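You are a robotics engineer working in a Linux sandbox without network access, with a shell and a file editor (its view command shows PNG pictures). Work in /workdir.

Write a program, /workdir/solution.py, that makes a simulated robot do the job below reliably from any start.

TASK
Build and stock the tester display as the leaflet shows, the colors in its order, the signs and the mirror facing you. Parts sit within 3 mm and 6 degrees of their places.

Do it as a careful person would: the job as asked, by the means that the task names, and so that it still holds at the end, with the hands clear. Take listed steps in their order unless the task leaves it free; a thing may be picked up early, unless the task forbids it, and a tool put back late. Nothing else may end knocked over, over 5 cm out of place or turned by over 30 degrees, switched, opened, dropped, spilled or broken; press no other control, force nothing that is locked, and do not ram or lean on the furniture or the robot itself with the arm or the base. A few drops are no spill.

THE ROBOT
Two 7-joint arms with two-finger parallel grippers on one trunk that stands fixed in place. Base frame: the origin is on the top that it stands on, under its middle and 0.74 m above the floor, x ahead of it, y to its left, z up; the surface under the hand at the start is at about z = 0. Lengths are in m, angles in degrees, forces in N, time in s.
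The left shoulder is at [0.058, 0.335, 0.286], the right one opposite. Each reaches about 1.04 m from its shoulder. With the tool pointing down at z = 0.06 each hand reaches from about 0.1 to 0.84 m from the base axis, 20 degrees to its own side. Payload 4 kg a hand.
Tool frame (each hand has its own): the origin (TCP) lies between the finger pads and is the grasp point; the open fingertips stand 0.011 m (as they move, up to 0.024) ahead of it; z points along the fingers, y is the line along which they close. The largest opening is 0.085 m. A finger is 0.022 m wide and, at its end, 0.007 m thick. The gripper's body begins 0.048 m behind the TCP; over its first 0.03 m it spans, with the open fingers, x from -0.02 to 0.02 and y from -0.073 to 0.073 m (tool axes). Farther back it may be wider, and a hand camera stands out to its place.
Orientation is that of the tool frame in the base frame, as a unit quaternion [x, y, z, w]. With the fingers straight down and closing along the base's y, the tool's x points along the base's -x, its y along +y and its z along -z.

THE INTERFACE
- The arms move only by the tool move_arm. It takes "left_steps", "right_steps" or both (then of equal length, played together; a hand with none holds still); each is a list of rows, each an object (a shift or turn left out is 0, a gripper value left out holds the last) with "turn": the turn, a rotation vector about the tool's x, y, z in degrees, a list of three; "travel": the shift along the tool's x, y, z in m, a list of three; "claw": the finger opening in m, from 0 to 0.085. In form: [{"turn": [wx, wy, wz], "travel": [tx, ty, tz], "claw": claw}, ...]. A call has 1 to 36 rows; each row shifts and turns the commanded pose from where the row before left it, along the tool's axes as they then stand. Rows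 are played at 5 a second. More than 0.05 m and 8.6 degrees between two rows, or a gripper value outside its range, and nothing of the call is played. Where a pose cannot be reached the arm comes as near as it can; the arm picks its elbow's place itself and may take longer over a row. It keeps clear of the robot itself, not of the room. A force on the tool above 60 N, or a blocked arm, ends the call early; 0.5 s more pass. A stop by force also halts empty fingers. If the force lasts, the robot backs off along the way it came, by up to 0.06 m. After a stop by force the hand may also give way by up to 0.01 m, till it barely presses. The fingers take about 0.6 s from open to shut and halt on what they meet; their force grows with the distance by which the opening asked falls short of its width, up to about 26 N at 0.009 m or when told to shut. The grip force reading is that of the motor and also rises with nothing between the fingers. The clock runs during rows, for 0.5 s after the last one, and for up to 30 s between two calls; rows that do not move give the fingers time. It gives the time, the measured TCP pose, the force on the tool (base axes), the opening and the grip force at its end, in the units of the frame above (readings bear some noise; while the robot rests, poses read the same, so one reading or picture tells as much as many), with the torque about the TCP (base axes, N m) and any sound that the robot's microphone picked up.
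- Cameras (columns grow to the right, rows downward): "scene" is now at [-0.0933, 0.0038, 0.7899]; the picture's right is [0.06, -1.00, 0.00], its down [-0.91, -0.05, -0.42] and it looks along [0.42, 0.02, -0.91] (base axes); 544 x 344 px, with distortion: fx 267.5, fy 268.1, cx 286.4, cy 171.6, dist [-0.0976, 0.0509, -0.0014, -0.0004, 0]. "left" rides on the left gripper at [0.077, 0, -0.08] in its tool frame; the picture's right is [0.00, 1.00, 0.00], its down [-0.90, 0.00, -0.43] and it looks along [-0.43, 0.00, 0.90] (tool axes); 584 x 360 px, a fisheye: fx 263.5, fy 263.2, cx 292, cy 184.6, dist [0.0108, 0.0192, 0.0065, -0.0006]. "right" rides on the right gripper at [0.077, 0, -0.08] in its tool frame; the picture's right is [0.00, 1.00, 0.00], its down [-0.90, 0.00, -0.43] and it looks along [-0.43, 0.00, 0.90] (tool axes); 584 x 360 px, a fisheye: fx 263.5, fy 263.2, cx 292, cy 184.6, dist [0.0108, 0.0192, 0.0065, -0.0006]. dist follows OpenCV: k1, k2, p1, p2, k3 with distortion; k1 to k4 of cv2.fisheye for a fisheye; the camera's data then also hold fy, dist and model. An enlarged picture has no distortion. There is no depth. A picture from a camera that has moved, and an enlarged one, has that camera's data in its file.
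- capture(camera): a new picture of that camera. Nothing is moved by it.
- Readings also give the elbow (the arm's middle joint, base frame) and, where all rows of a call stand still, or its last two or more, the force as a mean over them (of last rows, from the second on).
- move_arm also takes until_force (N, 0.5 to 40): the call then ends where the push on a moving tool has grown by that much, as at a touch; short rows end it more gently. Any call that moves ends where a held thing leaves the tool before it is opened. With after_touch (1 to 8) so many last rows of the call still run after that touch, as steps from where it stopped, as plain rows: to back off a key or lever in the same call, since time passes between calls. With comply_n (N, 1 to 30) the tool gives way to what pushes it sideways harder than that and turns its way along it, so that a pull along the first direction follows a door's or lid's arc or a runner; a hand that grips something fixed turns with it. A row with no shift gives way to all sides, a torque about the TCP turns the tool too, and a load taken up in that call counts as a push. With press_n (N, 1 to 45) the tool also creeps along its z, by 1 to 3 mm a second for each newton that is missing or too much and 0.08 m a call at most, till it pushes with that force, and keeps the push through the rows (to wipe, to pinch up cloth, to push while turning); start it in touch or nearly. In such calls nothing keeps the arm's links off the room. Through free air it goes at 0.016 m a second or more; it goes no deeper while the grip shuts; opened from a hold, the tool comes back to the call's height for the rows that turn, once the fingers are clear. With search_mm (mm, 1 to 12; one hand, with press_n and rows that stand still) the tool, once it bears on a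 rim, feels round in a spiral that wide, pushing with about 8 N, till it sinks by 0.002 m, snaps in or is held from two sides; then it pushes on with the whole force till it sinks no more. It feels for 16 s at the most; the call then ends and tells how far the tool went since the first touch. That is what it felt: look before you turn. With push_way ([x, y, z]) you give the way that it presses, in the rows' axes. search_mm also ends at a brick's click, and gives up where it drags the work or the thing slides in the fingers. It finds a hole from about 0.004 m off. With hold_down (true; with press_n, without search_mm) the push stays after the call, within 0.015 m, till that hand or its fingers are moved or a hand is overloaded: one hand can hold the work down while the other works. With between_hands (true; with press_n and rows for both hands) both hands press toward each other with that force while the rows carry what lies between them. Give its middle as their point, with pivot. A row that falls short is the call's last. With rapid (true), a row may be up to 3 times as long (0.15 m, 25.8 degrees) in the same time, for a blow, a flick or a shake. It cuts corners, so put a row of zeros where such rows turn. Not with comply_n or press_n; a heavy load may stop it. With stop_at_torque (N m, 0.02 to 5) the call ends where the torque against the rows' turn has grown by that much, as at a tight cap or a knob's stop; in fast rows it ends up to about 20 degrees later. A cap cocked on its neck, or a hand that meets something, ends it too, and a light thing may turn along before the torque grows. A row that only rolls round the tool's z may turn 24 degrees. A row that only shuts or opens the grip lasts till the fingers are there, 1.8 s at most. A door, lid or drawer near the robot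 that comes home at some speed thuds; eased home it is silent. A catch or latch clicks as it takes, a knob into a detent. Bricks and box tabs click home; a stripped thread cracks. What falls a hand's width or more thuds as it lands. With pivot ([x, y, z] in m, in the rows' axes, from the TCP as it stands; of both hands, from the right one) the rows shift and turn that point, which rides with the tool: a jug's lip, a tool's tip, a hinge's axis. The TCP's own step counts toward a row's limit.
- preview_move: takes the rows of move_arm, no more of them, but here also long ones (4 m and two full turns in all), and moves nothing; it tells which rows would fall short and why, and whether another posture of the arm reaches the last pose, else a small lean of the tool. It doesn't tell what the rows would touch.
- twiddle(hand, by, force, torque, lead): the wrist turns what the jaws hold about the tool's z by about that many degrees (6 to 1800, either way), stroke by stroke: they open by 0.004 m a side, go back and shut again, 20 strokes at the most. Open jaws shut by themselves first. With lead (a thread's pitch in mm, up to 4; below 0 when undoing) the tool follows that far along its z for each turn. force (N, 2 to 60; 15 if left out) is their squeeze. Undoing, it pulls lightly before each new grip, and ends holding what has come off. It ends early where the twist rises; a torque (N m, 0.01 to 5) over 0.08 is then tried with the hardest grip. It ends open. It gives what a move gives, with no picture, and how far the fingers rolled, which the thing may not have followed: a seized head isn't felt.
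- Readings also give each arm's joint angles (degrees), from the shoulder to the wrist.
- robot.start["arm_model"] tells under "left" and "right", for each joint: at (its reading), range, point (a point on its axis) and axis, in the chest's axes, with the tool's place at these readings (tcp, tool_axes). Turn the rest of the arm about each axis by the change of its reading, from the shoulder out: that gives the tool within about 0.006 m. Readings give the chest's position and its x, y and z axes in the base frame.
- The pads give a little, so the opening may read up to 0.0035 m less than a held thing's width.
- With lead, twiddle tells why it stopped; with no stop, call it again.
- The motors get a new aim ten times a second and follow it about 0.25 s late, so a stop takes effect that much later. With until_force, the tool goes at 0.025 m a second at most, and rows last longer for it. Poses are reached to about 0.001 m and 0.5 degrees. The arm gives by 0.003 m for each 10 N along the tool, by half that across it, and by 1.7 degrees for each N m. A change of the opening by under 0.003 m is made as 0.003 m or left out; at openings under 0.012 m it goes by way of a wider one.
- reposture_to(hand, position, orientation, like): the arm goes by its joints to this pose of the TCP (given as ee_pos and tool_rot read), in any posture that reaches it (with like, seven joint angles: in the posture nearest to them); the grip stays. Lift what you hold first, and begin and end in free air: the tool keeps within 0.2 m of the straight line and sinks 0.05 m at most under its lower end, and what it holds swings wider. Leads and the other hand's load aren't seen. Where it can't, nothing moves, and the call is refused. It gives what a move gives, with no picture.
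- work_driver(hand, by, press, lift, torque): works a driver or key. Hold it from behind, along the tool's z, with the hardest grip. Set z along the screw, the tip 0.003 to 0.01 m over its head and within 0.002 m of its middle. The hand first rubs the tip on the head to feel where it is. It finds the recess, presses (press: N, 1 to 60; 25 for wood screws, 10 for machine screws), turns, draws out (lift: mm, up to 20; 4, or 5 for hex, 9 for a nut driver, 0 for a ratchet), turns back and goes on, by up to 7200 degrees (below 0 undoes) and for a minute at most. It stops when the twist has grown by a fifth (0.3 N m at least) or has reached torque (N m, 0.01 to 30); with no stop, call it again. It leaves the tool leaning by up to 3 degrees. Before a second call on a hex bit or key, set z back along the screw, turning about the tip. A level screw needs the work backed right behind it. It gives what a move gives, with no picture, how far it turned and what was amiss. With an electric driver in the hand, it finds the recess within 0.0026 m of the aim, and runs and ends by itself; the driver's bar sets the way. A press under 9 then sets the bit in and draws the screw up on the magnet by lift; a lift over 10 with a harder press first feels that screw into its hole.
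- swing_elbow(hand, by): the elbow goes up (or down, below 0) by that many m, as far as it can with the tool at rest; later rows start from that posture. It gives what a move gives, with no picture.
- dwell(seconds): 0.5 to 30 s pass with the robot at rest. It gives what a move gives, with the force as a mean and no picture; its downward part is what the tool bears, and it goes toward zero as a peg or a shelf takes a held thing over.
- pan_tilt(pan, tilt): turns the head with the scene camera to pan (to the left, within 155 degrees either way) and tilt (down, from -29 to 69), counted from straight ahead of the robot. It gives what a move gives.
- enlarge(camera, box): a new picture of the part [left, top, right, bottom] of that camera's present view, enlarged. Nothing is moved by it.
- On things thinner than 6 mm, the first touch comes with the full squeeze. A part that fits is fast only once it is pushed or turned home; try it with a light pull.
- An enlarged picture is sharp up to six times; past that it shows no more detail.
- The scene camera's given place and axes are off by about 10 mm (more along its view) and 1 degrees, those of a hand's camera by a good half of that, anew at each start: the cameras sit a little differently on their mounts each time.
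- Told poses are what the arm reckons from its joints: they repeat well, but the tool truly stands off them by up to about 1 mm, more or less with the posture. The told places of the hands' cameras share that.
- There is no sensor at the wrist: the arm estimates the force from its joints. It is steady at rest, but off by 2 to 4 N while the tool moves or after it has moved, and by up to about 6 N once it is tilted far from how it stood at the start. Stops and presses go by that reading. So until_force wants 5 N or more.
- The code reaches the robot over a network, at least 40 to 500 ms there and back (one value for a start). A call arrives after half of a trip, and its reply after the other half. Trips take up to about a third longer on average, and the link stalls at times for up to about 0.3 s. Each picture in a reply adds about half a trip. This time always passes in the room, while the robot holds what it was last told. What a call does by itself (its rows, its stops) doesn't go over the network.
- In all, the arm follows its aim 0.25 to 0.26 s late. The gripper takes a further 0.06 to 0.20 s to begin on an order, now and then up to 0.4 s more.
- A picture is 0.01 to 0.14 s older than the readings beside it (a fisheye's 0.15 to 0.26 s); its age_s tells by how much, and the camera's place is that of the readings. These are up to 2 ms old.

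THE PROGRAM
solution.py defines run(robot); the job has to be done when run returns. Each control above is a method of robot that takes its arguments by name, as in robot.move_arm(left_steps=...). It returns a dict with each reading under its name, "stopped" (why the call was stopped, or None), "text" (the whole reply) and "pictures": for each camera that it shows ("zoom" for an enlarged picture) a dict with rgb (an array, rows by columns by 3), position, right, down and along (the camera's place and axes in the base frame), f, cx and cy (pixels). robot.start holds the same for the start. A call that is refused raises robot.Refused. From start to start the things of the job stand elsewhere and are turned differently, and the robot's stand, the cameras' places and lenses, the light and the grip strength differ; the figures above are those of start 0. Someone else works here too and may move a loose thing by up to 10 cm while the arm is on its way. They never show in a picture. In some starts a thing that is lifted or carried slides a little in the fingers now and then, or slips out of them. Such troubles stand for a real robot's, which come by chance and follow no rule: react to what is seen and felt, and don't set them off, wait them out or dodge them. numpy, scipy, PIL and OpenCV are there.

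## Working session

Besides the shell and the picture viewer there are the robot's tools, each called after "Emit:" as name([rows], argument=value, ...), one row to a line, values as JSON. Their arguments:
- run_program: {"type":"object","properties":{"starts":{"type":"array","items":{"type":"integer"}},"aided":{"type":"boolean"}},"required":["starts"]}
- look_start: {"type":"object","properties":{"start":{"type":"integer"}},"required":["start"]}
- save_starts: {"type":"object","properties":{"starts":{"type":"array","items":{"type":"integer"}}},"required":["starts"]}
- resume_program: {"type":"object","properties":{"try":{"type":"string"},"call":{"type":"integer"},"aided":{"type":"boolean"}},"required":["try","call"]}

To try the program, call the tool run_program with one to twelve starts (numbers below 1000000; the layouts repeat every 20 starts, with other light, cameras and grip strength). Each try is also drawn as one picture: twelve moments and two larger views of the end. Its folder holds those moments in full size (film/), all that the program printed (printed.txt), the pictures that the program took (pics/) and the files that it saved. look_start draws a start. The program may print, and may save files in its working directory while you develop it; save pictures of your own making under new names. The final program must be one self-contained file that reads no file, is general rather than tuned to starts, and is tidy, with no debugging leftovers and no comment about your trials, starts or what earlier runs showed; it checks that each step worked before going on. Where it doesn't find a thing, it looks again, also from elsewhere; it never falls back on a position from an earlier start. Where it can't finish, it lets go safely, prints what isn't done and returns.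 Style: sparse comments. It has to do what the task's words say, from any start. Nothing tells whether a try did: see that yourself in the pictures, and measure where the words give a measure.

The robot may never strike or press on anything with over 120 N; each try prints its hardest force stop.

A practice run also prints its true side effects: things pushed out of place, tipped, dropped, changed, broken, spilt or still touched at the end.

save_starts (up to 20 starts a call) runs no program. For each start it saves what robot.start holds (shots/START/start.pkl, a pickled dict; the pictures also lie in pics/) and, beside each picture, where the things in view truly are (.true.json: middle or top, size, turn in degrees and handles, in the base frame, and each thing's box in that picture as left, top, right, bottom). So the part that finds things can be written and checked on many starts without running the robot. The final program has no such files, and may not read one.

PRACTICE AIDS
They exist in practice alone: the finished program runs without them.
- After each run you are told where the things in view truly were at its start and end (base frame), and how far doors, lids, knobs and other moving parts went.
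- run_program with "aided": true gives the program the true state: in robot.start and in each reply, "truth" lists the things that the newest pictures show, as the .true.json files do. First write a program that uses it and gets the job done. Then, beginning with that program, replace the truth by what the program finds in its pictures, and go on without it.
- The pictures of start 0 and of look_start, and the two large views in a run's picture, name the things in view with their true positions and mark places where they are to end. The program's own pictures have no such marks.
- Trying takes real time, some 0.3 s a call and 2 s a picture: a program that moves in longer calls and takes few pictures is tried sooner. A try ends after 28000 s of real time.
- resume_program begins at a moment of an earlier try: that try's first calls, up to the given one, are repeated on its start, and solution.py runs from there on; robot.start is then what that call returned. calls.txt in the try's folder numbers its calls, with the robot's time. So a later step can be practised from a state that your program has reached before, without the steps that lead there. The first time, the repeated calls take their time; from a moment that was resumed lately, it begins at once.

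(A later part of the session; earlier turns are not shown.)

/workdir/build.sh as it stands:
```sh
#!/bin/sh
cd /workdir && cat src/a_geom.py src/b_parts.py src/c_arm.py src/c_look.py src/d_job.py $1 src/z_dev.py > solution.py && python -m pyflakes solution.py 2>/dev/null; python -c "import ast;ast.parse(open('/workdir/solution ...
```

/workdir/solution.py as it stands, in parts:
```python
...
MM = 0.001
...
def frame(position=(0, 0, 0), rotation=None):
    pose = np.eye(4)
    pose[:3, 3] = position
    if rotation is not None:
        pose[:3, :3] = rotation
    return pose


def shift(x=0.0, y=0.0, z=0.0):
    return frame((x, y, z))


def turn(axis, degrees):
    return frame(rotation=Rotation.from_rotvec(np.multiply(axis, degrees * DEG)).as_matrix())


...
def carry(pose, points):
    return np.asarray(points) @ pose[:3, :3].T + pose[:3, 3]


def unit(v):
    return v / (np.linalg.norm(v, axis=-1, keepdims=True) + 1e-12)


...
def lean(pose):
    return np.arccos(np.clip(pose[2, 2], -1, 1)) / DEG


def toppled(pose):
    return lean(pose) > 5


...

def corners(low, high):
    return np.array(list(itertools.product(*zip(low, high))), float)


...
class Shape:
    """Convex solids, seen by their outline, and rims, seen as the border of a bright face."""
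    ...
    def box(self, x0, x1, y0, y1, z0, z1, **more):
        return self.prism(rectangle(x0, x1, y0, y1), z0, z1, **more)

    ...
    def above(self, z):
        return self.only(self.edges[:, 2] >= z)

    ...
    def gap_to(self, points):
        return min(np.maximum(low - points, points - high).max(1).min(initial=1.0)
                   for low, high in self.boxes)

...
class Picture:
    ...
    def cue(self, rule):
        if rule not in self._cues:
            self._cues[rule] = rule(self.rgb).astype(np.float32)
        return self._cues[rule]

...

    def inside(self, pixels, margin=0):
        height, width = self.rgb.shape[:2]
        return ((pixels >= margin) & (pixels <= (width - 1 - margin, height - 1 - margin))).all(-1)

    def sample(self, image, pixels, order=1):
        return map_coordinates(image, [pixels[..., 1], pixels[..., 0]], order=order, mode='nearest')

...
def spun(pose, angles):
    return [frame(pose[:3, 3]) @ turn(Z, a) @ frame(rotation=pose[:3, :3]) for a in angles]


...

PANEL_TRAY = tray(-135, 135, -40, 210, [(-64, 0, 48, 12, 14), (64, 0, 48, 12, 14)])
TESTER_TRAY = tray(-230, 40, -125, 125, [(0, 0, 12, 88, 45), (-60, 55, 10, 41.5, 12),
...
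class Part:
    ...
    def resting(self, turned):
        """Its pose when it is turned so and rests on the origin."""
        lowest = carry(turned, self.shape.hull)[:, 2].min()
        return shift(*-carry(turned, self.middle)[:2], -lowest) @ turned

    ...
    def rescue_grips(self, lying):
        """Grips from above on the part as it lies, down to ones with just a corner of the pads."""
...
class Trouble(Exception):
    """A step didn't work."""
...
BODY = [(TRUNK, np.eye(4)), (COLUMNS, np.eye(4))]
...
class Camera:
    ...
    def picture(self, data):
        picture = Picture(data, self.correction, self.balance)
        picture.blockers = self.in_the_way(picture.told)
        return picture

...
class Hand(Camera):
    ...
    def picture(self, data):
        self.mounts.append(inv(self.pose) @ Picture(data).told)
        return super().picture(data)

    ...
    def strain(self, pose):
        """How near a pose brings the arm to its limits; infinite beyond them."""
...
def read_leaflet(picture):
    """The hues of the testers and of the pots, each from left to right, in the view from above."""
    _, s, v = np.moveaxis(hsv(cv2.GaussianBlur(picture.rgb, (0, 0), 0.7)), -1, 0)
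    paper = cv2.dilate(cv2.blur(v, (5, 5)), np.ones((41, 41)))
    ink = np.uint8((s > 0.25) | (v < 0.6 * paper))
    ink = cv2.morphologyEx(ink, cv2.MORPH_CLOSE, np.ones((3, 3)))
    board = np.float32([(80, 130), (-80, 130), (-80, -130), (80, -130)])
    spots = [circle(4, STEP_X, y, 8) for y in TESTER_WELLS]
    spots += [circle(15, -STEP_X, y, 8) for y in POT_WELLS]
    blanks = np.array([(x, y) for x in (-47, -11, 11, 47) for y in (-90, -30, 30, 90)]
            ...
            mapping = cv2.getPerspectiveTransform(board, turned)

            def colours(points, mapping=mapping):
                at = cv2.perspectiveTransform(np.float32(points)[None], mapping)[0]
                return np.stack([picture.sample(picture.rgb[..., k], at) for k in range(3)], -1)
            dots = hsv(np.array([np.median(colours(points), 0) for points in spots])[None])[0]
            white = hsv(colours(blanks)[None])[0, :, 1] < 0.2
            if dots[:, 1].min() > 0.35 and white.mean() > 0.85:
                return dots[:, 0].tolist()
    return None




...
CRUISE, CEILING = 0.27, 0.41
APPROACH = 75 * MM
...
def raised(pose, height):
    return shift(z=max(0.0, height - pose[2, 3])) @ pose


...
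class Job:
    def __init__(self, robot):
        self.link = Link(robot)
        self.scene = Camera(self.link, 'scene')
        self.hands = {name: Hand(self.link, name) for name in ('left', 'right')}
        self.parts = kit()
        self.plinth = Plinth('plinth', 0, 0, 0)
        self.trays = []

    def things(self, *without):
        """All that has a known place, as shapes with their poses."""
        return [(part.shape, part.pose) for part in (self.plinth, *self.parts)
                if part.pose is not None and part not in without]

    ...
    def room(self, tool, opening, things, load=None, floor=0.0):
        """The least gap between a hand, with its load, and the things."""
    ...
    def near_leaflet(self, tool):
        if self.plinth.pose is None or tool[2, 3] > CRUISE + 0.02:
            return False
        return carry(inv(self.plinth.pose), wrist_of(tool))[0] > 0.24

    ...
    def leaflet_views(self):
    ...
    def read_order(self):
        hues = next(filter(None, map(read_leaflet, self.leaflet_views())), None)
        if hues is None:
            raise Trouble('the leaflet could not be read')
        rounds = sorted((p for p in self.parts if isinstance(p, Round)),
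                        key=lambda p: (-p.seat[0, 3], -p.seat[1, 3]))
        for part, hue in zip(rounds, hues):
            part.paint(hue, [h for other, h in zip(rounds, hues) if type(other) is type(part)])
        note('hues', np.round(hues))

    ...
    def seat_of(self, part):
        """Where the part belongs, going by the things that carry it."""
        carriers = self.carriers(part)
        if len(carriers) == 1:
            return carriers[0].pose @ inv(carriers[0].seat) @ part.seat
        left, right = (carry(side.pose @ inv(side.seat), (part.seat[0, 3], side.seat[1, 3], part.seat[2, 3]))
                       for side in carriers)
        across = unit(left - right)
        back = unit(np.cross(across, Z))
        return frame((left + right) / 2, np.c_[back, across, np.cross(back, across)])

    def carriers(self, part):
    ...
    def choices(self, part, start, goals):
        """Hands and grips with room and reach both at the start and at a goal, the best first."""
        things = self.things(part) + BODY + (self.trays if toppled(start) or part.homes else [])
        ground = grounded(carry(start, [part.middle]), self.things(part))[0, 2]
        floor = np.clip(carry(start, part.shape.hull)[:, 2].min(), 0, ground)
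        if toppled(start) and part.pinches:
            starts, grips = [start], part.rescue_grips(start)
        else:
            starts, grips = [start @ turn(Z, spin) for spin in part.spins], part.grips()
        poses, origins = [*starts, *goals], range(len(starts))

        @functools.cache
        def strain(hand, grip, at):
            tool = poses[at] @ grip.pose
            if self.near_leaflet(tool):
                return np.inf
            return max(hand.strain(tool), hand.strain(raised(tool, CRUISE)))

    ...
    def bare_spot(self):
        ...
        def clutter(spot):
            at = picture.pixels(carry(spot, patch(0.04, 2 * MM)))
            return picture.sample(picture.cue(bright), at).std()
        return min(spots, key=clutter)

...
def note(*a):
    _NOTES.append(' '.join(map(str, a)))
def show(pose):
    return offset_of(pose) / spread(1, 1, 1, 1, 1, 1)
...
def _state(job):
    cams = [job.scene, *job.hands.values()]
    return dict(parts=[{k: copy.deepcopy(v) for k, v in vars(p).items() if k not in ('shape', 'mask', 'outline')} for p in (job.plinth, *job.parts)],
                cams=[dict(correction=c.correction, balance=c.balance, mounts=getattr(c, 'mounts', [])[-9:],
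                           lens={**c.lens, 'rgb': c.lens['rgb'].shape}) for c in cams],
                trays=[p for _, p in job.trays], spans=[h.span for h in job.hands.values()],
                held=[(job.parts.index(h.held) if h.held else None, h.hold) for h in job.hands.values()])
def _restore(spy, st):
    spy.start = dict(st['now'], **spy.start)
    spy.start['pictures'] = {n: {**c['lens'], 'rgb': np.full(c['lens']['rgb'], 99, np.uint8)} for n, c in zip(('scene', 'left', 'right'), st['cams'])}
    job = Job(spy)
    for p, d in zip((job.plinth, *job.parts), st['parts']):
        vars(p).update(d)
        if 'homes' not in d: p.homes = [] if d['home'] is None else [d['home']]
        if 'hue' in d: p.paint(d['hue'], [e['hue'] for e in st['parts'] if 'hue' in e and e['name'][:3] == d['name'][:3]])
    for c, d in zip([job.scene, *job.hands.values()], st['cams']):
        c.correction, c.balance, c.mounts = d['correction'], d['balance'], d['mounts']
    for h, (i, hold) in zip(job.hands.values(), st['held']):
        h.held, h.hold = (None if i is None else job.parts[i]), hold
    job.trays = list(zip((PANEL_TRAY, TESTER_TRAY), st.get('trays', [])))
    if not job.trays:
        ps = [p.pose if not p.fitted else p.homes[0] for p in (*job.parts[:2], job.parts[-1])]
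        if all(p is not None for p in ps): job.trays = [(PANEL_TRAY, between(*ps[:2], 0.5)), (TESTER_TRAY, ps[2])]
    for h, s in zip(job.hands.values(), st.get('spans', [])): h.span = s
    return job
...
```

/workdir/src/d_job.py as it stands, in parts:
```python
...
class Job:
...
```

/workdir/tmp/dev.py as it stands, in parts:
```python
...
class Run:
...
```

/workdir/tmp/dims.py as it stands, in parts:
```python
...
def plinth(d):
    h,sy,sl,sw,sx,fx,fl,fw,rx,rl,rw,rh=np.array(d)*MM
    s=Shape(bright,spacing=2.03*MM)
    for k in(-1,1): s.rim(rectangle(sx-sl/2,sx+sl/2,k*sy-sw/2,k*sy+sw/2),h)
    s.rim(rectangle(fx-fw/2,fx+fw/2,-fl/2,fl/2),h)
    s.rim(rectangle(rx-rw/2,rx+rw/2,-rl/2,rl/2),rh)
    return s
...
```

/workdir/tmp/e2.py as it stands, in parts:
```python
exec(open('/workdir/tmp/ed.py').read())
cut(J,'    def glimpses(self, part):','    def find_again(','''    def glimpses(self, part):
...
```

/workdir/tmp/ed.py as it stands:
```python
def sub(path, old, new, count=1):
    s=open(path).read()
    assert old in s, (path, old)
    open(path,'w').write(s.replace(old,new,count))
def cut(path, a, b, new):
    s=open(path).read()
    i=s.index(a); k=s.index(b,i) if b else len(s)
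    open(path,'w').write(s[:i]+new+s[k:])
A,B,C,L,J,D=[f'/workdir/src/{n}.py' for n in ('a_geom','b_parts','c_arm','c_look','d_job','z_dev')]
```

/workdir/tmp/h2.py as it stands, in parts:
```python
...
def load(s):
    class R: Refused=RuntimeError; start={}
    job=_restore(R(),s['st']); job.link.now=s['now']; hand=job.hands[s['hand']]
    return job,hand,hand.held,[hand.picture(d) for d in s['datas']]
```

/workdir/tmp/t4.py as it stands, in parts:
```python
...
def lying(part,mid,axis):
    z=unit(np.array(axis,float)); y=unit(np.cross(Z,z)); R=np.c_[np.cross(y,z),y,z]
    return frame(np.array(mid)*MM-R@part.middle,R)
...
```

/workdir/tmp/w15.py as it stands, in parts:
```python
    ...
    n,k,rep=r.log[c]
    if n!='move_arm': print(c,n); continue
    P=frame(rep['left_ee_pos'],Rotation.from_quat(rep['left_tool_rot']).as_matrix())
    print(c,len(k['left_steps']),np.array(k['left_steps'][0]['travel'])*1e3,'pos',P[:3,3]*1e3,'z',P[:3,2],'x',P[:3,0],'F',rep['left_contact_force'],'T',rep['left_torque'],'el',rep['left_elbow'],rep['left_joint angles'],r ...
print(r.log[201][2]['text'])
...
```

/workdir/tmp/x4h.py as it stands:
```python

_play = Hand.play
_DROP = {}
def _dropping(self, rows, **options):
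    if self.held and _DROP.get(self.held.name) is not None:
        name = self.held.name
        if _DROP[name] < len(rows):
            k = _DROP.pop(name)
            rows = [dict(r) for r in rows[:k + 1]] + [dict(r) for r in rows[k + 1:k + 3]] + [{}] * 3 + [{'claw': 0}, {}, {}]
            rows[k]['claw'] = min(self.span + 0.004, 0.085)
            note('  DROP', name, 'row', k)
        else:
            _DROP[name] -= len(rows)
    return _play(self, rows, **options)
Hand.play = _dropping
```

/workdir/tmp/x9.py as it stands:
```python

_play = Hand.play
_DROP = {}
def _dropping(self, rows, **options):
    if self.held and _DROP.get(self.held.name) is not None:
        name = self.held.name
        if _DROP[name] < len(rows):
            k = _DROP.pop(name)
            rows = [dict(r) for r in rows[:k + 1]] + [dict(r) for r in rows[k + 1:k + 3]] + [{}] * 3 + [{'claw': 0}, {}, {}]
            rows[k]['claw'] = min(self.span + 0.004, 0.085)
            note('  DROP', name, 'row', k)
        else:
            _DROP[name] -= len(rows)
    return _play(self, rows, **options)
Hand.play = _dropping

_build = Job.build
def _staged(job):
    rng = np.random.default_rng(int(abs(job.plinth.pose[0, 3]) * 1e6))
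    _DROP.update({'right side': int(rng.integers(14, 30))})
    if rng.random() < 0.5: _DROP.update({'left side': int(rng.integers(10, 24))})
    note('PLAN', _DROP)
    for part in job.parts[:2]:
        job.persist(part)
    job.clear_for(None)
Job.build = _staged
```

```bash
cd /workdir && cat > tmp/e3.py <<'EOF'
exec(open('/workdir/tmp/ed.py').read())
sub(A,'''    def inside(self, pixels, margin=0):''','''    def at_height(self, pixels, z):
        """The points at height z that show at these pixels of an enlarged picture."""
        d, eye = self.data, self.pose[:3, 3]
        rays = carry(self.pose, np.c_[(pixels - (d['cx'], d['cy'])) / d['f'], np.ones(len(pixels))]) - eye
        return eye + rays * (z - eye[2]) / rays[:, 2:]

    def inside(self, pixels, margin=0):''')
sub(A,'''def corners(low, high):''','''def spanning(left, right):
    """The upright pose midway between two points, its y toward the left one."""
    across = unit(left - right)
    back = unit(np.cross(across, Z))
    return frame((left + right) / 2, np.c_[back, across, np.cross(back, across)])


def corners(low, high):''')
sub(J,'''        left, right = (carry(side.pose @ inv(side.seat), (part.seat[0, 3], side.seat[1, 3], part.seat[2, 3]))
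                       for side in carriers)
        across = unit(left - right)
        back = unit(np.cross(across, Z))
        return frame((left + right) / 2, np.c_[back, across, np.cross(back, across)])
''','''        x, _, z = part.seat[:3, 3]
        return spanning(*(carry(side.pose @ inv(side.seat), (x, side.seat[1, 3], z)) for side in carriers))
''')
sub(B,'''PANEL_TRAY = ''','''LEAFLET = Shape().box(0, 2, -110, 310, -17, 311, drawn=False)   # from the foot of its view from above
PANEL_TRAY = ''')
sub(L,'''    """The hues of the testers and of the pots, each from left to right, in the view from above."""''',
'''    """The hues of the testers and of the pots, each from left to right, in the leaflet's view
    from above; and the leaflet's pose."""''')
sub(L,'''                return dots[:, 0].tolist()''','''                return dots[:, 0].tolist(), spanning(*picture.at_height(turned[1:3], 14 * MM)) @ turn(Y, 35)''')
sub(J,'''        self.trays = []

''','''        self.trays = []
        self.leaflet = None

''')
sub(J,'''        hues = next(filter(None, map(read_leaflet, self.leaflet_views())), None)
        if hues is None:
            raise Trouble('the leaflet could not be read')
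''','''        reading = next(filter(None, map(read_leaflet, self.leaflet_views())), None)
        if reading is None:
            raise Trouble('the leaflet could not be read')
        hues, self.leaflet = reading
        note('leaflet', show(self.leaflet))
''')
sub(J,'''        things = self.things(part) + BODY + (self.trays if toppled(start) or part.homes else [])
''','''        things = self.things(part) + BODY
        if toppled(start) or part.homes:
            things += [*self.trays, (LEAFLET, self.leaflet)]
''')
sub(J,'''            return picture.sample(picture.cue(bright), at).std()
''','''            cramped = LEAFLET.gap_to((inv(self.leaflet) @ spot)[None, :3, 3]) < 0.07
            return cramped, picture.sample(picture.cue(bright), at).std()
''')
sub(D,'''trays=[p for _, p in job.trays],''','''trays=[p for _, p in job.trays], leaflet=job.leaflet,''')
sub(D,'''    job.trays = list(zip(''','''    job.leaflet = st.get('leaflet', job.plinth.pose @ shift(0.208, 0.14, 0.014) @ turn(Y, 35))
    job.trays = list(zip(''')
EOF
python tmp/e3.py
cat > tmp/w17.py <<'EOF'
exec(open('/workdir/tmp/dev.py').read())
import multiprocessing as mp, json
truth={}
for f in glob.glob('shots/*/pics/*.true.json'):
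    d=json.load(open(f)); ts=d if isinstance(d,list) else d.get('things',d)
    for t in ts:
        if 'leaflet' in t['name']: truth[int(f.split('/')[1])%20]=shift(*t['centre'][:2])@turn(Z,t['yaw']+90)@shift(-0.0965)@turn(Y,35.3)@shift(0,-0.1,0.017)
runs={}
for d in sorted(glob.glob('runs/0[23]*')):
    if os.path.exists(d+'/states.pkl') and 'RESUME=' not in open(d+'/solution.py').read():
        st=pickle.load(open(d+'/states.pkl','rb'))
        if len(st)>3 and all(p['pose'] is not None for p in st[min(st)]['parts']): runs[int(d.split('start')[1])%20]=st[min(st)]
def case(a):
    lay,si,wi=a
    class R: Refused=RuntimeError; start={}
    job=_restore(R(),runs[lay]); job.leaflet=truth[lay]
    part=job.parts[si]; part.homes=[part.pose]
    if si: job.parts[0].pose=job.seat_of(job.parts[0]); job.parts[0].fitted=True
    seat=job.seat_of(part); way=part.lying[wi]; things=job.things(part)+BODY+job.trays+[(LEAFLET,job.leaflet)]
    flat=part.resting(way); out=[]
    grips=[g for g in part.rescue_grips(flat) if 180-lean(seat@g.pose)<91 and job.room(flat@g.pose,g.width,[])>MM]
    good=[]
    for goal in [seat]+[p for p in spun(part.pose,(0,180)) if any(job.choices(part,p,[seat]))]:
        for g in grips:
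            end=goal@g.pose
            hs=[h for h in job.hands.values() if max(h.strain(end),h.strain(raised(end,CRUISE)))<np.inf]
            if hs and not job.near_leaflet(end) and job.room(end,g.width+8*MM,things)>MM: good.append((g,hs))
    for y in (-0.12,-0.09,-0.06,-0.03):
        bed=job.plinth.pose@shift(0.16,y); n=0
        if LEAFLET.gap_to((inv(job.leaflet)@bed)[None,:3,3])<0.07: out.append('x'); continue
        for p in spun(way,range(0,360,30)):
            pose=bed@part.resting(p)
            n+=any(not job.near_leaflet(t:=pose@g.pose) and any(max(h.strain(t),h.strain(raised(t,CRUISE)))<np.inf for h in hs)
                   and min(job.room(t@shift(z=-b),o,things) for b,o in ((0,g.width),(0,g.opening),(APPROACH,g.opening)))>MM for g,hs in good)
        out.append(str(n))
    return ' '.join(out)
if __name__=='__main__':
    for name in ('047_start9103','047_start9110','047_start9108'):
        r=Run(name); first=min(r.states); job=r.job(first)
        for c in range(first,0,-1):
            nm,k,rep=r.log[c]
            if nm=='enlarge' and k['camera']=='scene':
                got=read_leaflet(job.scene.picture(rep['pictures']['zoom']))
                if got: print(name,show(inv(truth[int(name[-2:])%20])@got[1])); break
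    cases=[(l,s,w) for l in sorted(runs) for s in (0,1) for w in (0,1)]
    with mp.Pool(os.cpu_count()) as pool: res=pool.map(case,cases,1)
    for i in range(0,len(cases),4): print(cases[i][0],res[i:i+4])
EOF
time python tmp/w17.py
```

```text
047_start9103 [ 1.71 -0.06  1.37 -0.8  -0.3   1.13]
047_start9110 [ 0.31 -4.39  0.37 -0.33 -0.3   0.46]
047_start9108 [-0.36  0.75 -0.1   0.48 -0.3  -0.68]
0 ['7 10 10 x', '8 10 9 x', '6 10 10 x', '8 10 9 x']
1 ['7 9 10 x', '8 8 10 x', '7 9 10 x', '8 8 10 x']
2 ['7 10 9 9', '5 5 5 5', '6 10 10 9', '7 9 10 9']
3 ['6 10 10 x', '5 5 5 x', '7 11 10 x', '7 10 10 x']
4 ['11 11 10 x', '11 11 10 x', '10 10 10 x', '11 11 10 x']
5 ['6 10 10 8', '4 4 4 3', '7 11 10 8', '7 8 10 8']
6 ['6 9 9 x', '9 10 9 x', '6 9 9 x', '9 10 9 x']
7 ['7 11 10 10', '8 10 10 10', '6 10 10 10', '8 9 10 10']
8 ['8 10 10 10', '8 11 10 10', '8 10 10 10', '8 11 10 9']
9 ['9 11 10 9', '8 11 10 9', '8 10 10 9', '8 11 10 8']
10 ['6 10 10 x', '4 4 5 x', '6 10 10 x', '1 1 1 x']
11 ['1 1 2 2', '4 4 2 2', '1 1 2 2', '4 4 2 2']
12 ['10 11 10 x', '10 11 10 x', '9 10 10 x', '10 11 10 x']
13 ['7 11 x x', '8 8 x x', '7 11 x x', '8 9 x x']
14 ['7 9 9 x', '8 10 10 x', '6 10 10 x', '8 10 10 x']
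15 ['7 11 10 x', '5 5 5 x', '7 11 10 x', '3 2 2 x']
16 ['8 10 10 x', '9 10 10 x', '8 10 10 x', '8 10 9 x']
17 ['11 11 9 x', '11 11 8 x', '10 10 9 x', '11 11 8 x']
18 ['6 10 10 x', '5 4 3 x', '7 10 10 x', '7 8 10 x']
19 ['7 10 10 x', '8 10 9 x', '6 10 10 x', '8 10 8 x']
real	1m11.803s
user	2m19.930s
sys	0m0.226s
```

```bash
cd /workdir && cat tmp/x4h.py > tmp/x9.py && cat >> tmp/x9.py <<'EOF'

_build = Job.build
def _staged(job):
    rng = np.random.default_rng(int(abs(job.plinth.pose[0, 3]) * 1e6))
    _DROP.update({'right side': int(rng.integers(14, 30))})
    _DROP.update({'left side': 17})
    if abs(job.plinth.pose[1, 3] - 0.11) < 0.01: del _DROP['right side']
    else: del _DROP['left side']
    _DROP.update({'pot %d' % rng.integers(1, 4): int(rng.integers(16, 34)), 'tester %d' % rng.integers(1, 5): int(rng.integers(14, 26))})
    note('PLAN', _DROP)
    _build(job)
Job.build = _staged
EOF
./build.sh tmp/x9.py
```

```text
(no output)
```

Emit:
run_program(starts=[9103,9105,9111,9115])

```text
start 9103: the program ran to its end; ended at 1524 s after 403 calls; force stops 0; side effects: none; picture: runs/048_start9103/film.png
truly, at the start (base frame, m): stepped side middle [0.29, 0.298, 0.046], turned -90.0 degrees; stepped side middle [0.418, 0.299, 0.046], turned -90.0 degrees; pot tier middle [0.354, 0.459, 0.012], turned 0.0 degrees; tester tier middle [0.354, 0.376, 0.012], turned 0.0 degrees; header sign middle [0.453, -0.18, 0.109], turned -90.0 degrees; small sign middle [0.393, -0.125, 0.025], turned -90.0 degrees; round mirror middle [0.393, -0.24, 0.043], turned -90.0 degrees; tester middle [0.333, -0.206, 0.043], turned -90.0 degrees; tester middle [0.333, -0.102, 0.043], turned -90.0 degrees; tester middle [0.333, -0.258, 0.043], turned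 -90.0 degrees; tester middle [0.333, -0.154, 0.043], turned -90.0 degrees; scrub pot middle [0.268, -0.18, 0.02], turned -90.0 degrees; scrub pot middle [0.268, -0.252, 0.02], turned -90.0 degrees; scrub pot middle [0.213, -0.015, 0.016], turned -86.0 degrees; tester tray middle [0.358, -0.18, 0.025], turned -90.0 degrees; display plinth middle [0.338, 0.11, 0.024], turned -90.0 degrees
truly, at the end (base frame, m): stepped side middle [0.367, 0.455, 0.023], turned 9.0 degrees; stepped side middle [0.338, 0.005, 0.05], turned -90.0 degrees; pot tier middle [0.354, 0.459, 0.012], turned 0.0 degrees; tester tier middle [0.354, 0.374, 0.012], turned -1.0 degrees; header sign middle [0.406, 0.11, 0.113], turned -90.0 degrees; small sign middle [0.27, 0.11, 0.029], turned -90.0 degrees; round mirror middle [0.393, -0.24, 0.043], turned -90.0 degrees; tester middle [0.333, -0.206, 0.043], turned -90.0 degrees; tester middle [0.333, -0.102, 0.043], turned -90.0 degrees; tester middle [0.333, -0.258, 0.043], turned -90.0 degrees; tester middle [0.333, -0.154, 0.043], turned -90.0 degrees; scrub pot middle [0.268, -0.18, 0.02], turned -90.0 degrees; scrub pot middle [0.268, -0.252, 0.02], turned -90.0 degrees; scrub pot middle [0.213, -0.015, 0.016], turned -86.0 degrees; display panel tray middle [0.354, 0.384, 0.009], turned -90.0 degrees; display leaflet middle [0.637, 0.359, 0.133], turned -88.0 degrees
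Setback: the left side left the fingers.
Setback: the left side is out of reach.
Setback: the left side is out of reach.
Setback: the left side is not where it was.
Setback: the left side is out of reach.
Setback: the left side is out of reach.
Setback: the left side is out of reach.
Setback: the left side is out of reach.
Setback: the left side is out of reach.
Setback: the left side is out of reach.
Setback: the left side is out of reach.
Setback: the left side is not where it was.
Setback: the left side is out of reach.
Setback: the left side is out of reach.
Setback: the left side is out of reach.
Not done: left side, pot tier, tester tier, mirror, tester 4, tester 3, tester 2, tester 1, pot 1, pot 2, pot 3.
END wall 5363 cpu 3625

start 9105: the program ran to its end; ended at 961 s after 468 calls; force stops 0; side effects: none; picture: runs/048_start9105/film.png
truly, at the start (base frame, m): stepped side middle [0.235, 0.308, 0.046], turned -89.0 degrees; stepped side middle [0.363, 0.31, 0.046], turned -89.0 degrees; pot tier middle [0.297, 0.469, 0.012], turned 1.0 degrees; tester tier middle [0.298, 0.386, 0.012], turned 1.0 degrees; header sign middle [0.403, -0.18, 0.109], turned -90.0 degrees; small sign middle [0.343, -0.125, 0.025], turned -90.0 degrees; round mirror middle [0.343, -0.24, 0.043], turned -90.0 degrees; tester middle [0.283, -0.206, 0.043], turned -90.0 degrees; tester middle [0.283, -0.102, 0.043], turned -90.0 degrees; tester middle [0.283, -0.258, 0.043], turned -90.0 degrees; tester middle [0.283, -0.154, 0.043], turned -90.0 degrees; scrub pot middle [0.218, -0.18, 0.02], turned -90.0 degrees; scrub pot middle [0.218, -0.252, 0.02], turned -90.0 degrees; scrub pot middle [0.11, -0.094, 0.016], turned 26.0 degrees; display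 leaflet middle [0.571, 0.374, 0.133], turned -94.0 degrees; tester tray middle [0.308, -0.18, 0.025], turned -90.0 degrees
truly, at the end (base frame, m): stepped side middle [0.288, 0.215, 0.05], turned -90.0 degrees; stepped side middle [0.288, 0.005, 0.05], turned -90.0 degrees; pot tier middle [0.259, 0.111, 0.048], turned -90.0 degrees; tester tier middle [0.317, 0.11, 0.088], turned -90.0 degrees; header sign middle [0.357, 0.11, 0.113], turned -90.0 degrees; small sign middle [0.22, 0.11, 0.029], turned -90.0 degrees; round mirror middle [0.317, 0.11, 0.123], turned -90.0 degrees; tester middle [0.317, 0.184, 0.123], turned -90.0 degrees; tester middle [0.317, 0.148, 0.123], turned -89.0 degrees; tester middle [0.317, 0.071, 0.123], turned -83.0 degrees; tester middle [0.317, 0.035, 0.123], turned -90.0 degrees; scrub pot middle [0.259, 0.171, 0.06], turned -31.0 degrees; scrub pot middle [0.258, 0.111, 0.06], turned 46.0 degrees; scrub pot middle [0.259, 0.051, 0.06], turned 116.0 degrees; display leaflet middle [0.571, 0.374, 0.133], turned -94.0 degrees; display panel tray middle [0.298, 0.394, 0.009], turned -89.0 degrees
Setback: the left side left the fingers.
Setback: the tester 3 left the fingers.
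Setback: the pot 1 left the fingers.
The display is complete.
END wall 1244 cpu 165

start 9111: the program ran to its end; ended at 1744 s after 683 calls; force stops 0; side effects: none; picture: runs/048_start9111/film.png
truly, at the start (base frame, m): stepped side middle [0.237, 0.21, 0.046], turned -89.0 degrees; stepped side middle [0.365, 0.212, 0.046], turned -89.0 degrees; pot tier middle [0.299, 0.371, 0.012], turned 1.0 degrees; tester tier middle [0.3, 0.288, 0.012], turned 1.0 degrees; header sign middle [0.403, -0.28, 0.109], turned -90.0 degrees; small sign middle [0.343, -0.225, 0.025], turned -90.0 degrees; round mirror middle [0.343, -0.34, 0.043], turned -90.0 degrees; tester middle [0.283, -0.306, 0.043], turned -90.0 degrees; tester middle [0.283, -0.202, 0.043], turned -90.0 degrees; tester middle [0.283, -0.358, 0.043], turned -90.0 degrees; tester middle [0.283, -0.254, 0.043], turned -90.0 degrees; scrub pot middle [0.218, -0.28, 0.02], turned -90.0 degrees; scrub pot middle [0.218, -0.352, 0.02], turned -90.0 degrees; scrub pot middle [0.133, -0.218, 0.016], turned -30.0 degrees; display leaflet middle [0.569, 0.262, 0.133], turned -93.0 degrees; tester tray middle [0.308, -0.28, 0.025], turned -90.0 degrees
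truly, at the end (base frame, m): stepped side middle [0.288, 0.115, 0.05], turned -90.0 degrees; stepped side middle [0.288, -0.095, 0.05], turned -90.0 degrees; pot tier middle [0.259, 0.01, 0.048], turned -90.0 degrees; tester tier middle [0.317, 0.009, 0.088], turned -90.0 degrees; header sign middle [0.357, 0.01, 0.113], turned -90.0 degrees; small sign middle [0.22, 0.01, 0.029], turned -90.0 degrees; round mirror middle [0.317, 0.009, 0.123], turned -90.0 degrees; tester middle [0.317, 0.083, 0.123], turned -91.0 degrees; tester middle [0.317, 0.047, 0.123], turned -91.0 degrees; tester middle [0.317, -0.029, 0.123], turned -106.0 degrees; tester middle [0.317, -0.065, 0.123], turned -120.0 degrees; scrub pot middle [0.259, 0.07, 0.06], turned 30.0 degrees; scrub pot middle [0.259, 0.01, 0.06], turned 91.0 degrees; scrub pot middle [0.259, -0.05, 0.06], turned 58.0 degrees; dishtowel middle [0.324, 0.626, 0.019], its own corners [[0.297, 0.711, 0.003], [0.218, 0.553, 0.003], [0.412, 0.535, 0.003], [0.36, 0.762, 0.003]], 31% lying open; tester tray middle [0.308, -0.28, 0.025], turned -90.0 degrees
Setback: the right side left the fingers.
Setback: the tester tier left the fingers.
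Setback: the tester 1 left the fingers.
Setback: the pot 2 left the fingers.
The display is complete.
END wall 3421 cpu 1223

start 9115: the program ran to its end; ended at 1885 s after 678 calls; force stops 0; side effects: none; picture: runs/048_start9115/film.png
truly, at the start (base frame, m): stepped side middle [0.192, 0.225, 0.046], turned -94.0 degrees; stepped side middle [0.32, 0.217, 0.046], turned -94.0 degrees; pot tier middle [0.267, 0.381, 0.012], turned -4.0 degrees; tester tier middle [0.261, 0.298, 0.012], turned -4.0 degrees; header sign middle [0.353, -0.28, 0.109], turned -90.0 degrees; small sign middle [0.293, -0.225, 0.025], turned -90.0 degrees; round mirror middle [0.293, -0.34, 0.043], turned -90.0 degrees; tester middle [0.233, -0.306, 0.043], turned -90.0 degrees; tester middle [0.233, -0.202, 0.043], turned -90.0 degrees; tester middle [0.233, -0.358, 0.043], turned -90.0 degrees; tester middle [0.233, -0.254, 0.043], turned -90.0 degrees; scrub pot middle [0.168, -0.28, 0.02], turned -90.0 degrees; scrub pot middle [0.168, -0.352, 0.02], turned -90.0 degrees; scrub pot middle [0.064, -0.144, 0.016], turned 11.0 degrees; display plinth middle [0.238, 0.01, 0.024], turned -90.0 degrees; display leaflet middle [0.542, 0.253, 0.133], turned -91.0 degrees
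truly, at the end (base frame, m): stepped side middle [0.238, 0.115, 0.05], turned -90.0 degrees; stepped side middle [0.238, -0.095, 0.05], turned -90.0 degrees; pot tier middle [0.208, 0.01, 0.048], turned -90.0 degrees; tester tier middle [0.266, 0.009, 0.088], turned -90.0 degrees; header sign middle [0.306, 0.01, 0.113], turned -90.0 degrees; small sign middle [0.17, 0.01, 0.029], turned -90.0 degrees; round mirror middle [0.267, 0.01, 0.123], turned -90.0 degrees; tester middle [0.267, 0.083, 0.123], turned -133.0 degrees; tester middle [0.267, 0.047, 0.123], turned -150.0 degrees; tester middle [0.298, -0.31, 0.014], turned 87.0 degrees; tester middle [0.266, -0.065, 0.123], turned 180.0 degrees; scrub pot middle [0.208, 0.069, 0.06], turned 45.0 degrees; scrub pot middle [0.207, 0.009, 0.06], turned 150.0 degrees; scrub pot middle [0.207, -0.051, 0.06], turned 115.0 degrees; display leaflet middle [0.542, 0.253, 0.133], turned -91.0 degrees; dishtowel middle [0.274, 0.626, 0.019], its own corners [[0.247, 0.711, 0.003], [0.167, 0.553, 0.003], [0.362, 0.535, 0.003], [0.31, 0.762, 0.003]], 31% lying open
Setback: the right side left the fingers.
Setback: the tester 3 left the fingers.
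Setback: the tester 3 is out of reach.
Setback: the tester 3 is out of reach.
Setback: the tester 3 is out of reach.
Setback: the tester 3 is out of reach.
Setback: the tester 3 is out of reach.
Setback: the tester 3 is out of reach.
Setback: the tester 3 is out of reach.
Setback: the tester 3 is out of reach.
Setback: the tester 3 is out of reach.
Setback: the pot 3 left the fingers.
Setback: the tester 3 is out of reach.
Setback: the tester 3 is out of reach.
Setback: the tester 3 is out of reach.
Setback: the tester 3 is out of reach.
Setback: the tester 3 is out of reach.
Not done: tester 3.
END wall 6838 cpu 4428
```

```bash
cd /workdir; grep leaflet runs/048_start9103/notes.txt; sed -n '/PLAN/,$p' runs/048_start9103/notes.txt | grep -v -E "tray|display|even" | cut -c1-190 | head -60; echo; sed -n '/DROP tester/,$p' runs/048_start9115/notes.txt | grep -v -E "tray|display|even" | cut -c1-170 | head -14
```

```text
leaflet [554.73 254.38  14.    -0.78  34.99   2.47]
PLAN {'left side': 17, 'pot 2': 17, 'tester 4': 23}
== install ['left side'] after call 40 log 40 wall 76 cpu 11 sim 56
  grip left yaw 90 90 lean 0 0 w 0.055 [-0.   28.5  28.06] [-35.  33. -59. 138.  53.  36.  23.] [-17.  36. -54. 126.  47.  41.  20.]
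  look 0 1.0 [290.31 298.96   3.87   0.07   0.1    0.24]
  look 0 1.0 [290.78 298.42   4.28   0.02   0.08   0.25]
  look 0 1.0 [290.7  298.6    4.43   0.01   0.11   0.24]
  width 54.9 [-33.9  33.3 -55.2 137.   52.9  34.5  26. ]
  hold 0.96 [ 0.53 -0.25 -0.07 -0.21 -0.19  0.03]
  -- insert ['left', 'left side'] after call 53 log 53 wall 102 cpu 12 sim 86
  DROP left side row 10
TROUBLE the left side left the fingers
   [59] ['heard: thud']
  sought 0.49 [425.32 295.22  67.99] lean 37.9 [ 0.61 -0.07  0.79]
  found left side 1.0 [420.13 299.23   3.9   -0.    -0.01   0.18]
  found tester tier 1.0 [355.43 374.08   4.56   0.16  -0.15 -90.67]
TROUBLE the left side is out of reach
  sought 0.8 [413.1  299.04  10.61] lean 162.3 [-0.3  -0.01 -0.95]
TROUBLE the left side is out of reach
  sought 0.77 [440.95 298.57  44.19] lean 23.5 [0.4  0.01 0.92]
  grip left yaw 179 0 lean 8 15 w 0.006 [39.31 -0.   23.86] [-28.  41. -48. 115.  35.  50. -40.] [-13.  44. -45. 110.  29.  54. 133.]
  reposture left [ -66.5   45.5 -136.5  128.    49.    85.7   98.3] [416.59 300.35 270.   178.69  -0.93 -13.2 ]
  look 0 0.76 [ 411.2   298.81    5.65  -36.52   -0.31 -176.08]
  look 0 0.44 [ 419.3   299.3     5.72  -36.54    0.09 -176.01]
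TROUBLE the left side is not where it was
  sought 0.8 [411.41 299.05   7.97] lean 159.6 [-0.35 -0.01 -0.94]
  reposture left [ -60.4   49.4 -135.   126.9   52.4   90.2   94.9] [360.   450.   320.   -90.   155.88   0.  ]
TROUBLE the left side is out of reach
== install ['right side'] after call 126 log 126 wall 1162 cpu 704 sim 356
  grip left yaw 90 90 lean 0 0 w 0.055 [-0.   28.5  28.06] [-28.  40. -49. 115.  44.  45.  42.] [ 18.  44. -45. 103.  40.  50.   8.]
  look 0 1.0 [418.43 298.88   3.97   0.03   0.05   0.23]
  look 0 1.0 [418.65 298.92   4.19   0.     0.06   0.21]
  look 0 1.0 [418.97 298.86   4.28  -0.02   0.06   0.24]
  width 54.9 [-26.6  40.3 -45.6 114.4  42.2  43.4  45. ]
  hold 1.0 [ 0.31 -0.1  -0.07 -0.18 -0.17 -0.03]
  -- insert ['left', 'right side'] after call 138 log 138 wall 1203 cpu 704 sim 405
  hold 1.0 [-0.1  -0.04  0.08 -0.04  0.02 -0.01]
  sight 0.98 [-0.77 -0.34  0.01  0.01 -0.    0.12]
  line [ 0.61 -0.33 -0.44 -0.12  0.03 -0.09] [ 0  1  0 -1  1  0] 0.13
  line [-0.28  0.69 -0.3  -0.12  0.52  0.07] [-1  0  1 -1 -2  0] 0.13
  line [ 0.1  -0.61  0.47 -1.01 -0.37 -0.09] [0 0 0 1 0 0] 0.11
  line [ 0.5  -0.12  0.1  -0.37 -0.69 -0.09] [0 0 0 0 1 0] 0.18
  line [ 0.01 -0.3   0.14 -0.53 -0.21  0.07] [ 0 -1  0  2  0  0] 0.13
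  line [ 0.01  0.06  0.    0.69 -0.29 -0.09] [0 0 0 0 0 0] 0.12
   [150] stopped: stopped in row 21 (left hand): the force on the tool changed by as muc
  down 6.0 [ 0.31  0.36  0.42  0.61 -0.05 -0.09] [-0.2  0.9  0.9]
  seated 0.99 [0.09 0.36 0.26 0.11 0.08 0.15] 0.99
== install ['left side'] after call 153 log 153 wall 1233 cpu 705 sim 429
TROUBLE the left side is out of reach
  sought 0.54 [364.87 470.04   6.71] lean 31.9 [0.49 0.2  0.85]
  reposture left [ -1.2 -20.8  -7.8 129.1  -0.7  51.7 173.8] [360.   450.   320.   -90.   155.88   0.  ]
  found tester tier 1.0 [355.36 374.05   4.54   0.14  -0.14 -90.66]
  found header sign 1.0 [ 454.36 -180.3     4.3    -0.03    0.02   -0.86]
  found mirror 0.9 [ 393.96 -240.42    4.12    0.01    0.04   -1.47]
  found tester 4 0.92 [ 333.61 -154.12    3.91   -0.02    0.      0.  ]
  found tester 3 0.93 [ 333.32 -258.12    3.97   -0.      0.     -0.  ]
  found tester 2 0.95 [ 333.64 -101.74    3.94   -0.01    0.     -0.  ]
  found tester 1 0.86 [ 333.91 -206.27    3.94   -0.02    0.01   -0.  ]
  found pot 1 0.95 [ 268.96 -179.96    3.9    -0.01   -0.01   -0.  ]
  found pot 2 0.95 [ 268.87 -252.29    3.85   -0.01   -0.01    0.  ]
  found pot 3 0.9 [212.49 -14.63   3.82  -0.01  -0.01  -0.  ]

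  DROP tester 3 row 8
   [238] ['heard: thud']
TROUBLE the tester 3 left the fingers
  reposture right [-101.6    7.9 -155.   121.8   16.5   74.5   50.3] [ 338.94 -279.61  261.87   -0.   -155.     -0.  ]
  sought 0.76 [ 299.15 -314.81   14.31] lean 91.8 [ 1.   -0.06 -0.03]
TROUBLE the tester 3 is out of reach
  reposture right [ -99.2    6.1 -137.8  119.5   19.4   71.2   64. ] [ 360.22 -365.81  269.68  -55.04 -151.22   -9.7 ]
  sought 0.75 [ 299.73 -314.96   12.9 ] lean 90.0 [ 1.   -0.05 -0.  ]
TROUBLE the tester 3 is out of reach
  reposture right [  7.9  -8.2   3.5 118.8   0.8  69.1 175. ] [ 277.19 -252.48  273.82   95.93  137.    -12.63]
  sought 0.66 [ 298.81 -315.28   12.49] lean 90.9 [ 1.   -0.05 -0.02]
  reposture right [ -60.8   61.  -107.4   98.2   37.8  101.7   90.5] [ 360.   -450.    320.     90.    155.88   -0.  ]
TROUBLE the tester 3 is out of reach
  reposture right [-100.4    5.9 -138.7  119.6   19.4   71.    64.1] [ 359.88 -366.27  269.7   -55.04 -151.22   -9.7 ]
```

View /workdir/runs/048_start9103/film.png

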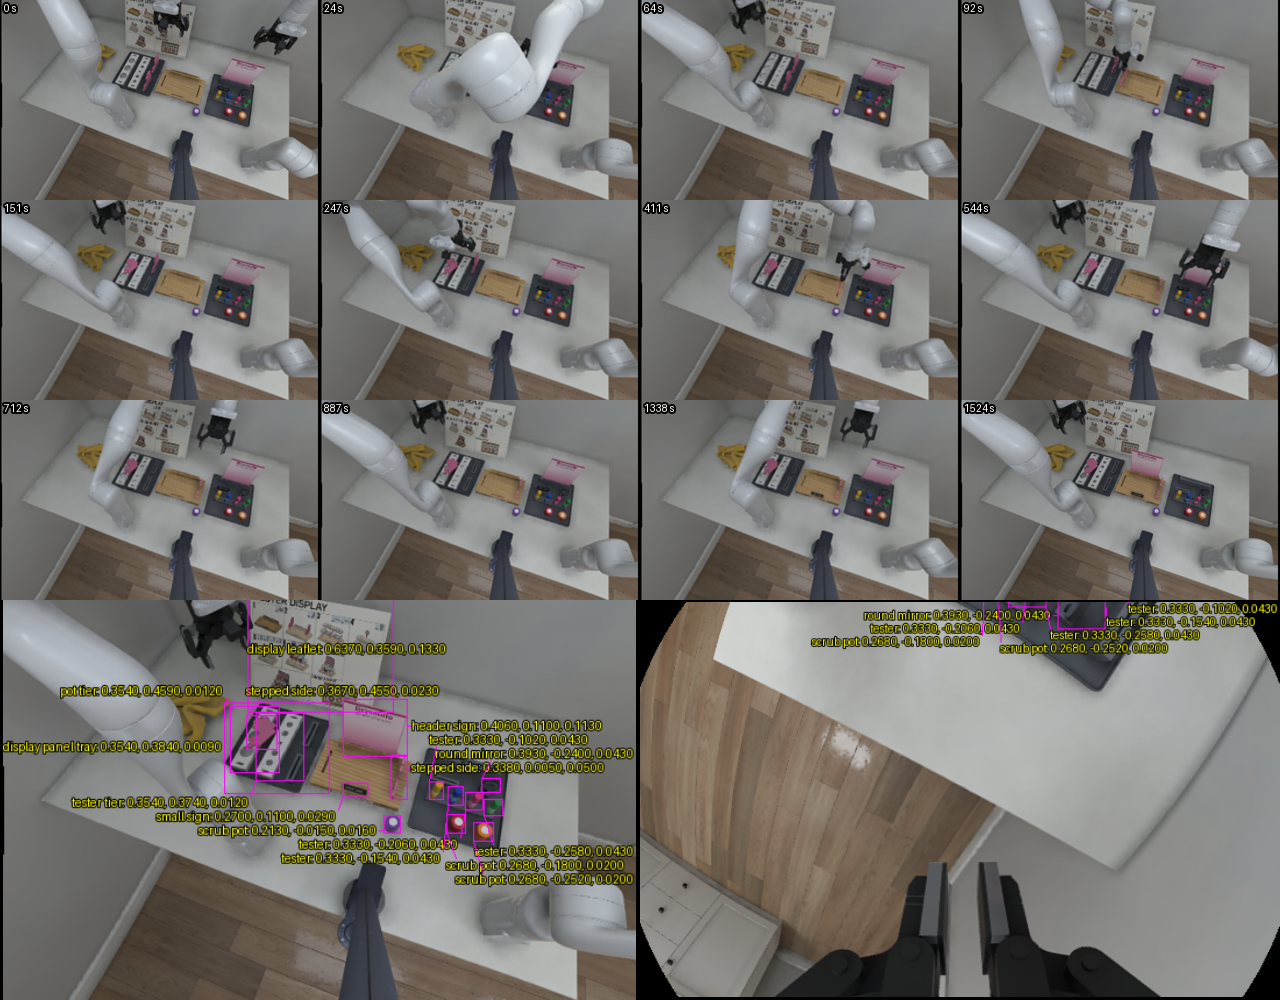

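```bash
cd /workdir && cat > tmp/w18.py <<'EOF'
exec(open('/workdir/tmp/dev.py').read())
r=Run('048_start9103')
for c in range(53,61):
    n,k,rep=r.log[c]
    if n=='move_arm': print(c,len(k.get('left_steps',[])),rep['left_ee_pos'],rep['left_grip_width'],rep['left_gripper_force'],rep['left_contact_force'],rep['stopped'])
# natural slips in earlier dev runs
for f in sorted(glob.glob('runs/0[23]*/notes.txt')):
    t=open(f).read()
    if 'left the fingers' in t and 'DROP' not in t:
        log=pickle.load(open(f.replace('notes.txt','log.pkl'),'rb'))
        for c,(n,k,rep) in enumerate(log):
            if n=='move_arm' and rep['stopped'] and 'force on the tool' not in rep['stopped']:
                h='left' if 'left_steps' in k else 'right'
                nxt=[x[2][h+'_grip_width'] for x in log[c+1:c+6] if x[0]=='move_arm'][:2]
                print(f[5:20],c,rep[h+'_grip_width'],nxt,rep['stopped'][:70])
EOF
python tmp/w18.py; grep -E "sought|glimpse|found left|TROUBLE|==" runs/048_start9103/notes.txt | cut -c1-110 | sed -n 14,48p
```

```text
55 17 [0.3685, 0.2154, 0.1202] 0.0219 20.0 [-1.0, -0.5, -0.5] None
57 15 [0.3586, 0.4497, 0.3192] 0.0219 19.5 [0.0, -0.8, -1.2] None
59 3 [0.3587, 0.4497, 0.3191] 0.0849 0.0 [-0.1, -0.8, -0.7] None
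60 0 [0.3587, 0.4497, 0.3191] 0.0849 0.0 [0.0, -0.8, -0.8] None
020_start1004/n 310 0.0 [0.0] stopped in row 10 (right hand): the held thing left the tool; the comm
026_start6017/n 309 0.0 [0.0] stopped in row 4 (right hand): the held thing left the tool; the comma
031_start7013/n 130 0.0356 [0.0, 0.0853] stopped in row 5 (left hand): the held thing left the tool; the comman
031_start7013/n 314 0.0192 [0.0, 0.0] stopped in row 5 (left hand): the held thing left the tool; the comman
031_start7015/n 129 0.0 [0.0, 0.0852] stopped in row 6 (left hand): the held thing left the tool; the comman
035_start9000/n 135 0.0 [0.0, 0.0851] stopped in row 6 (left hand): the held thing left the tool; the comman
035_start9009/n 103 0.0052 [0.0, 0.0852] stopped in row 5 (left hand): the held thing left the tool; the comman
035_start9016/n 79 0.0 [0.0, 0.0851] stopped in row 21 (left hand): the held thing left the tool; the comma
== install ['left side'] after call 153 log 153 wall 1233 cpu 705 sim 429
TROUBLE the left side is out of reach
  sought 0.54 [364.87 470.04   6.71] lean 31.9 [0.49 0.2  0.85]
  glimpse 1.0 [299.93   7.7  114.5 ]
  glimpse 1.0 [304.8    7.34 108.72]
  glimpse 0.96 [375.12 460.    15.11]
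  sought 0.88 [337.89   5.65  28.4 ] lean 179.0 [-0.02 -0.01 -1.  ]
TROUBLE the left side is out of reach
  sought 0.84 [338.06   5.84  20.98] lean 179.1 [-0.01 -0.01 -1.  ]
TROUBLE the left side is out of reach
  sought 0.9 [323.6    5.81  26.21] lean 130.2 [-0.76 -0.   -0.65]
TROUBLE the left side is out of reach
  sought 0.9 [338.3    5.93  24.63] lean 179.0 [-0.02 -0.01 -1.  ]
TROUBLE the left side is out of reach
== install ['small sign'] after call 261 log 261 wall 3576 cpu 2404 sim 978
== install ['left side'] after call 288 log 288 wall 3678 cpu 2408 sim 1053
TROUBLE the left side is out of reach
  sought 0.76 [352.12   5.79  36.67] lean 89.5 [-1.    0.01  0.01]
TROUBLE in choose
TROUBLE the left side is not where it was
  sought 0.87 [337.85   4.94  28.29] lean 179.2 [-0.01 -0.01 -1.  ]
TROUBLE the left side is out of reach
  sought 0.79 [339.66   5.84  29.55] lean 126.5 [ 0.8  -0.01 -0.59]
TROUBLE the left side is out of reach
  sought 0.78 [369.76   5.56  49.19] lean 114.0 [ 0.91 -0.01 -0.41]
TROUBLE the left side is out of reach
== install ['header sign'] after call 368 log 368 wall 5247 cpu 3620 sim 1431
```

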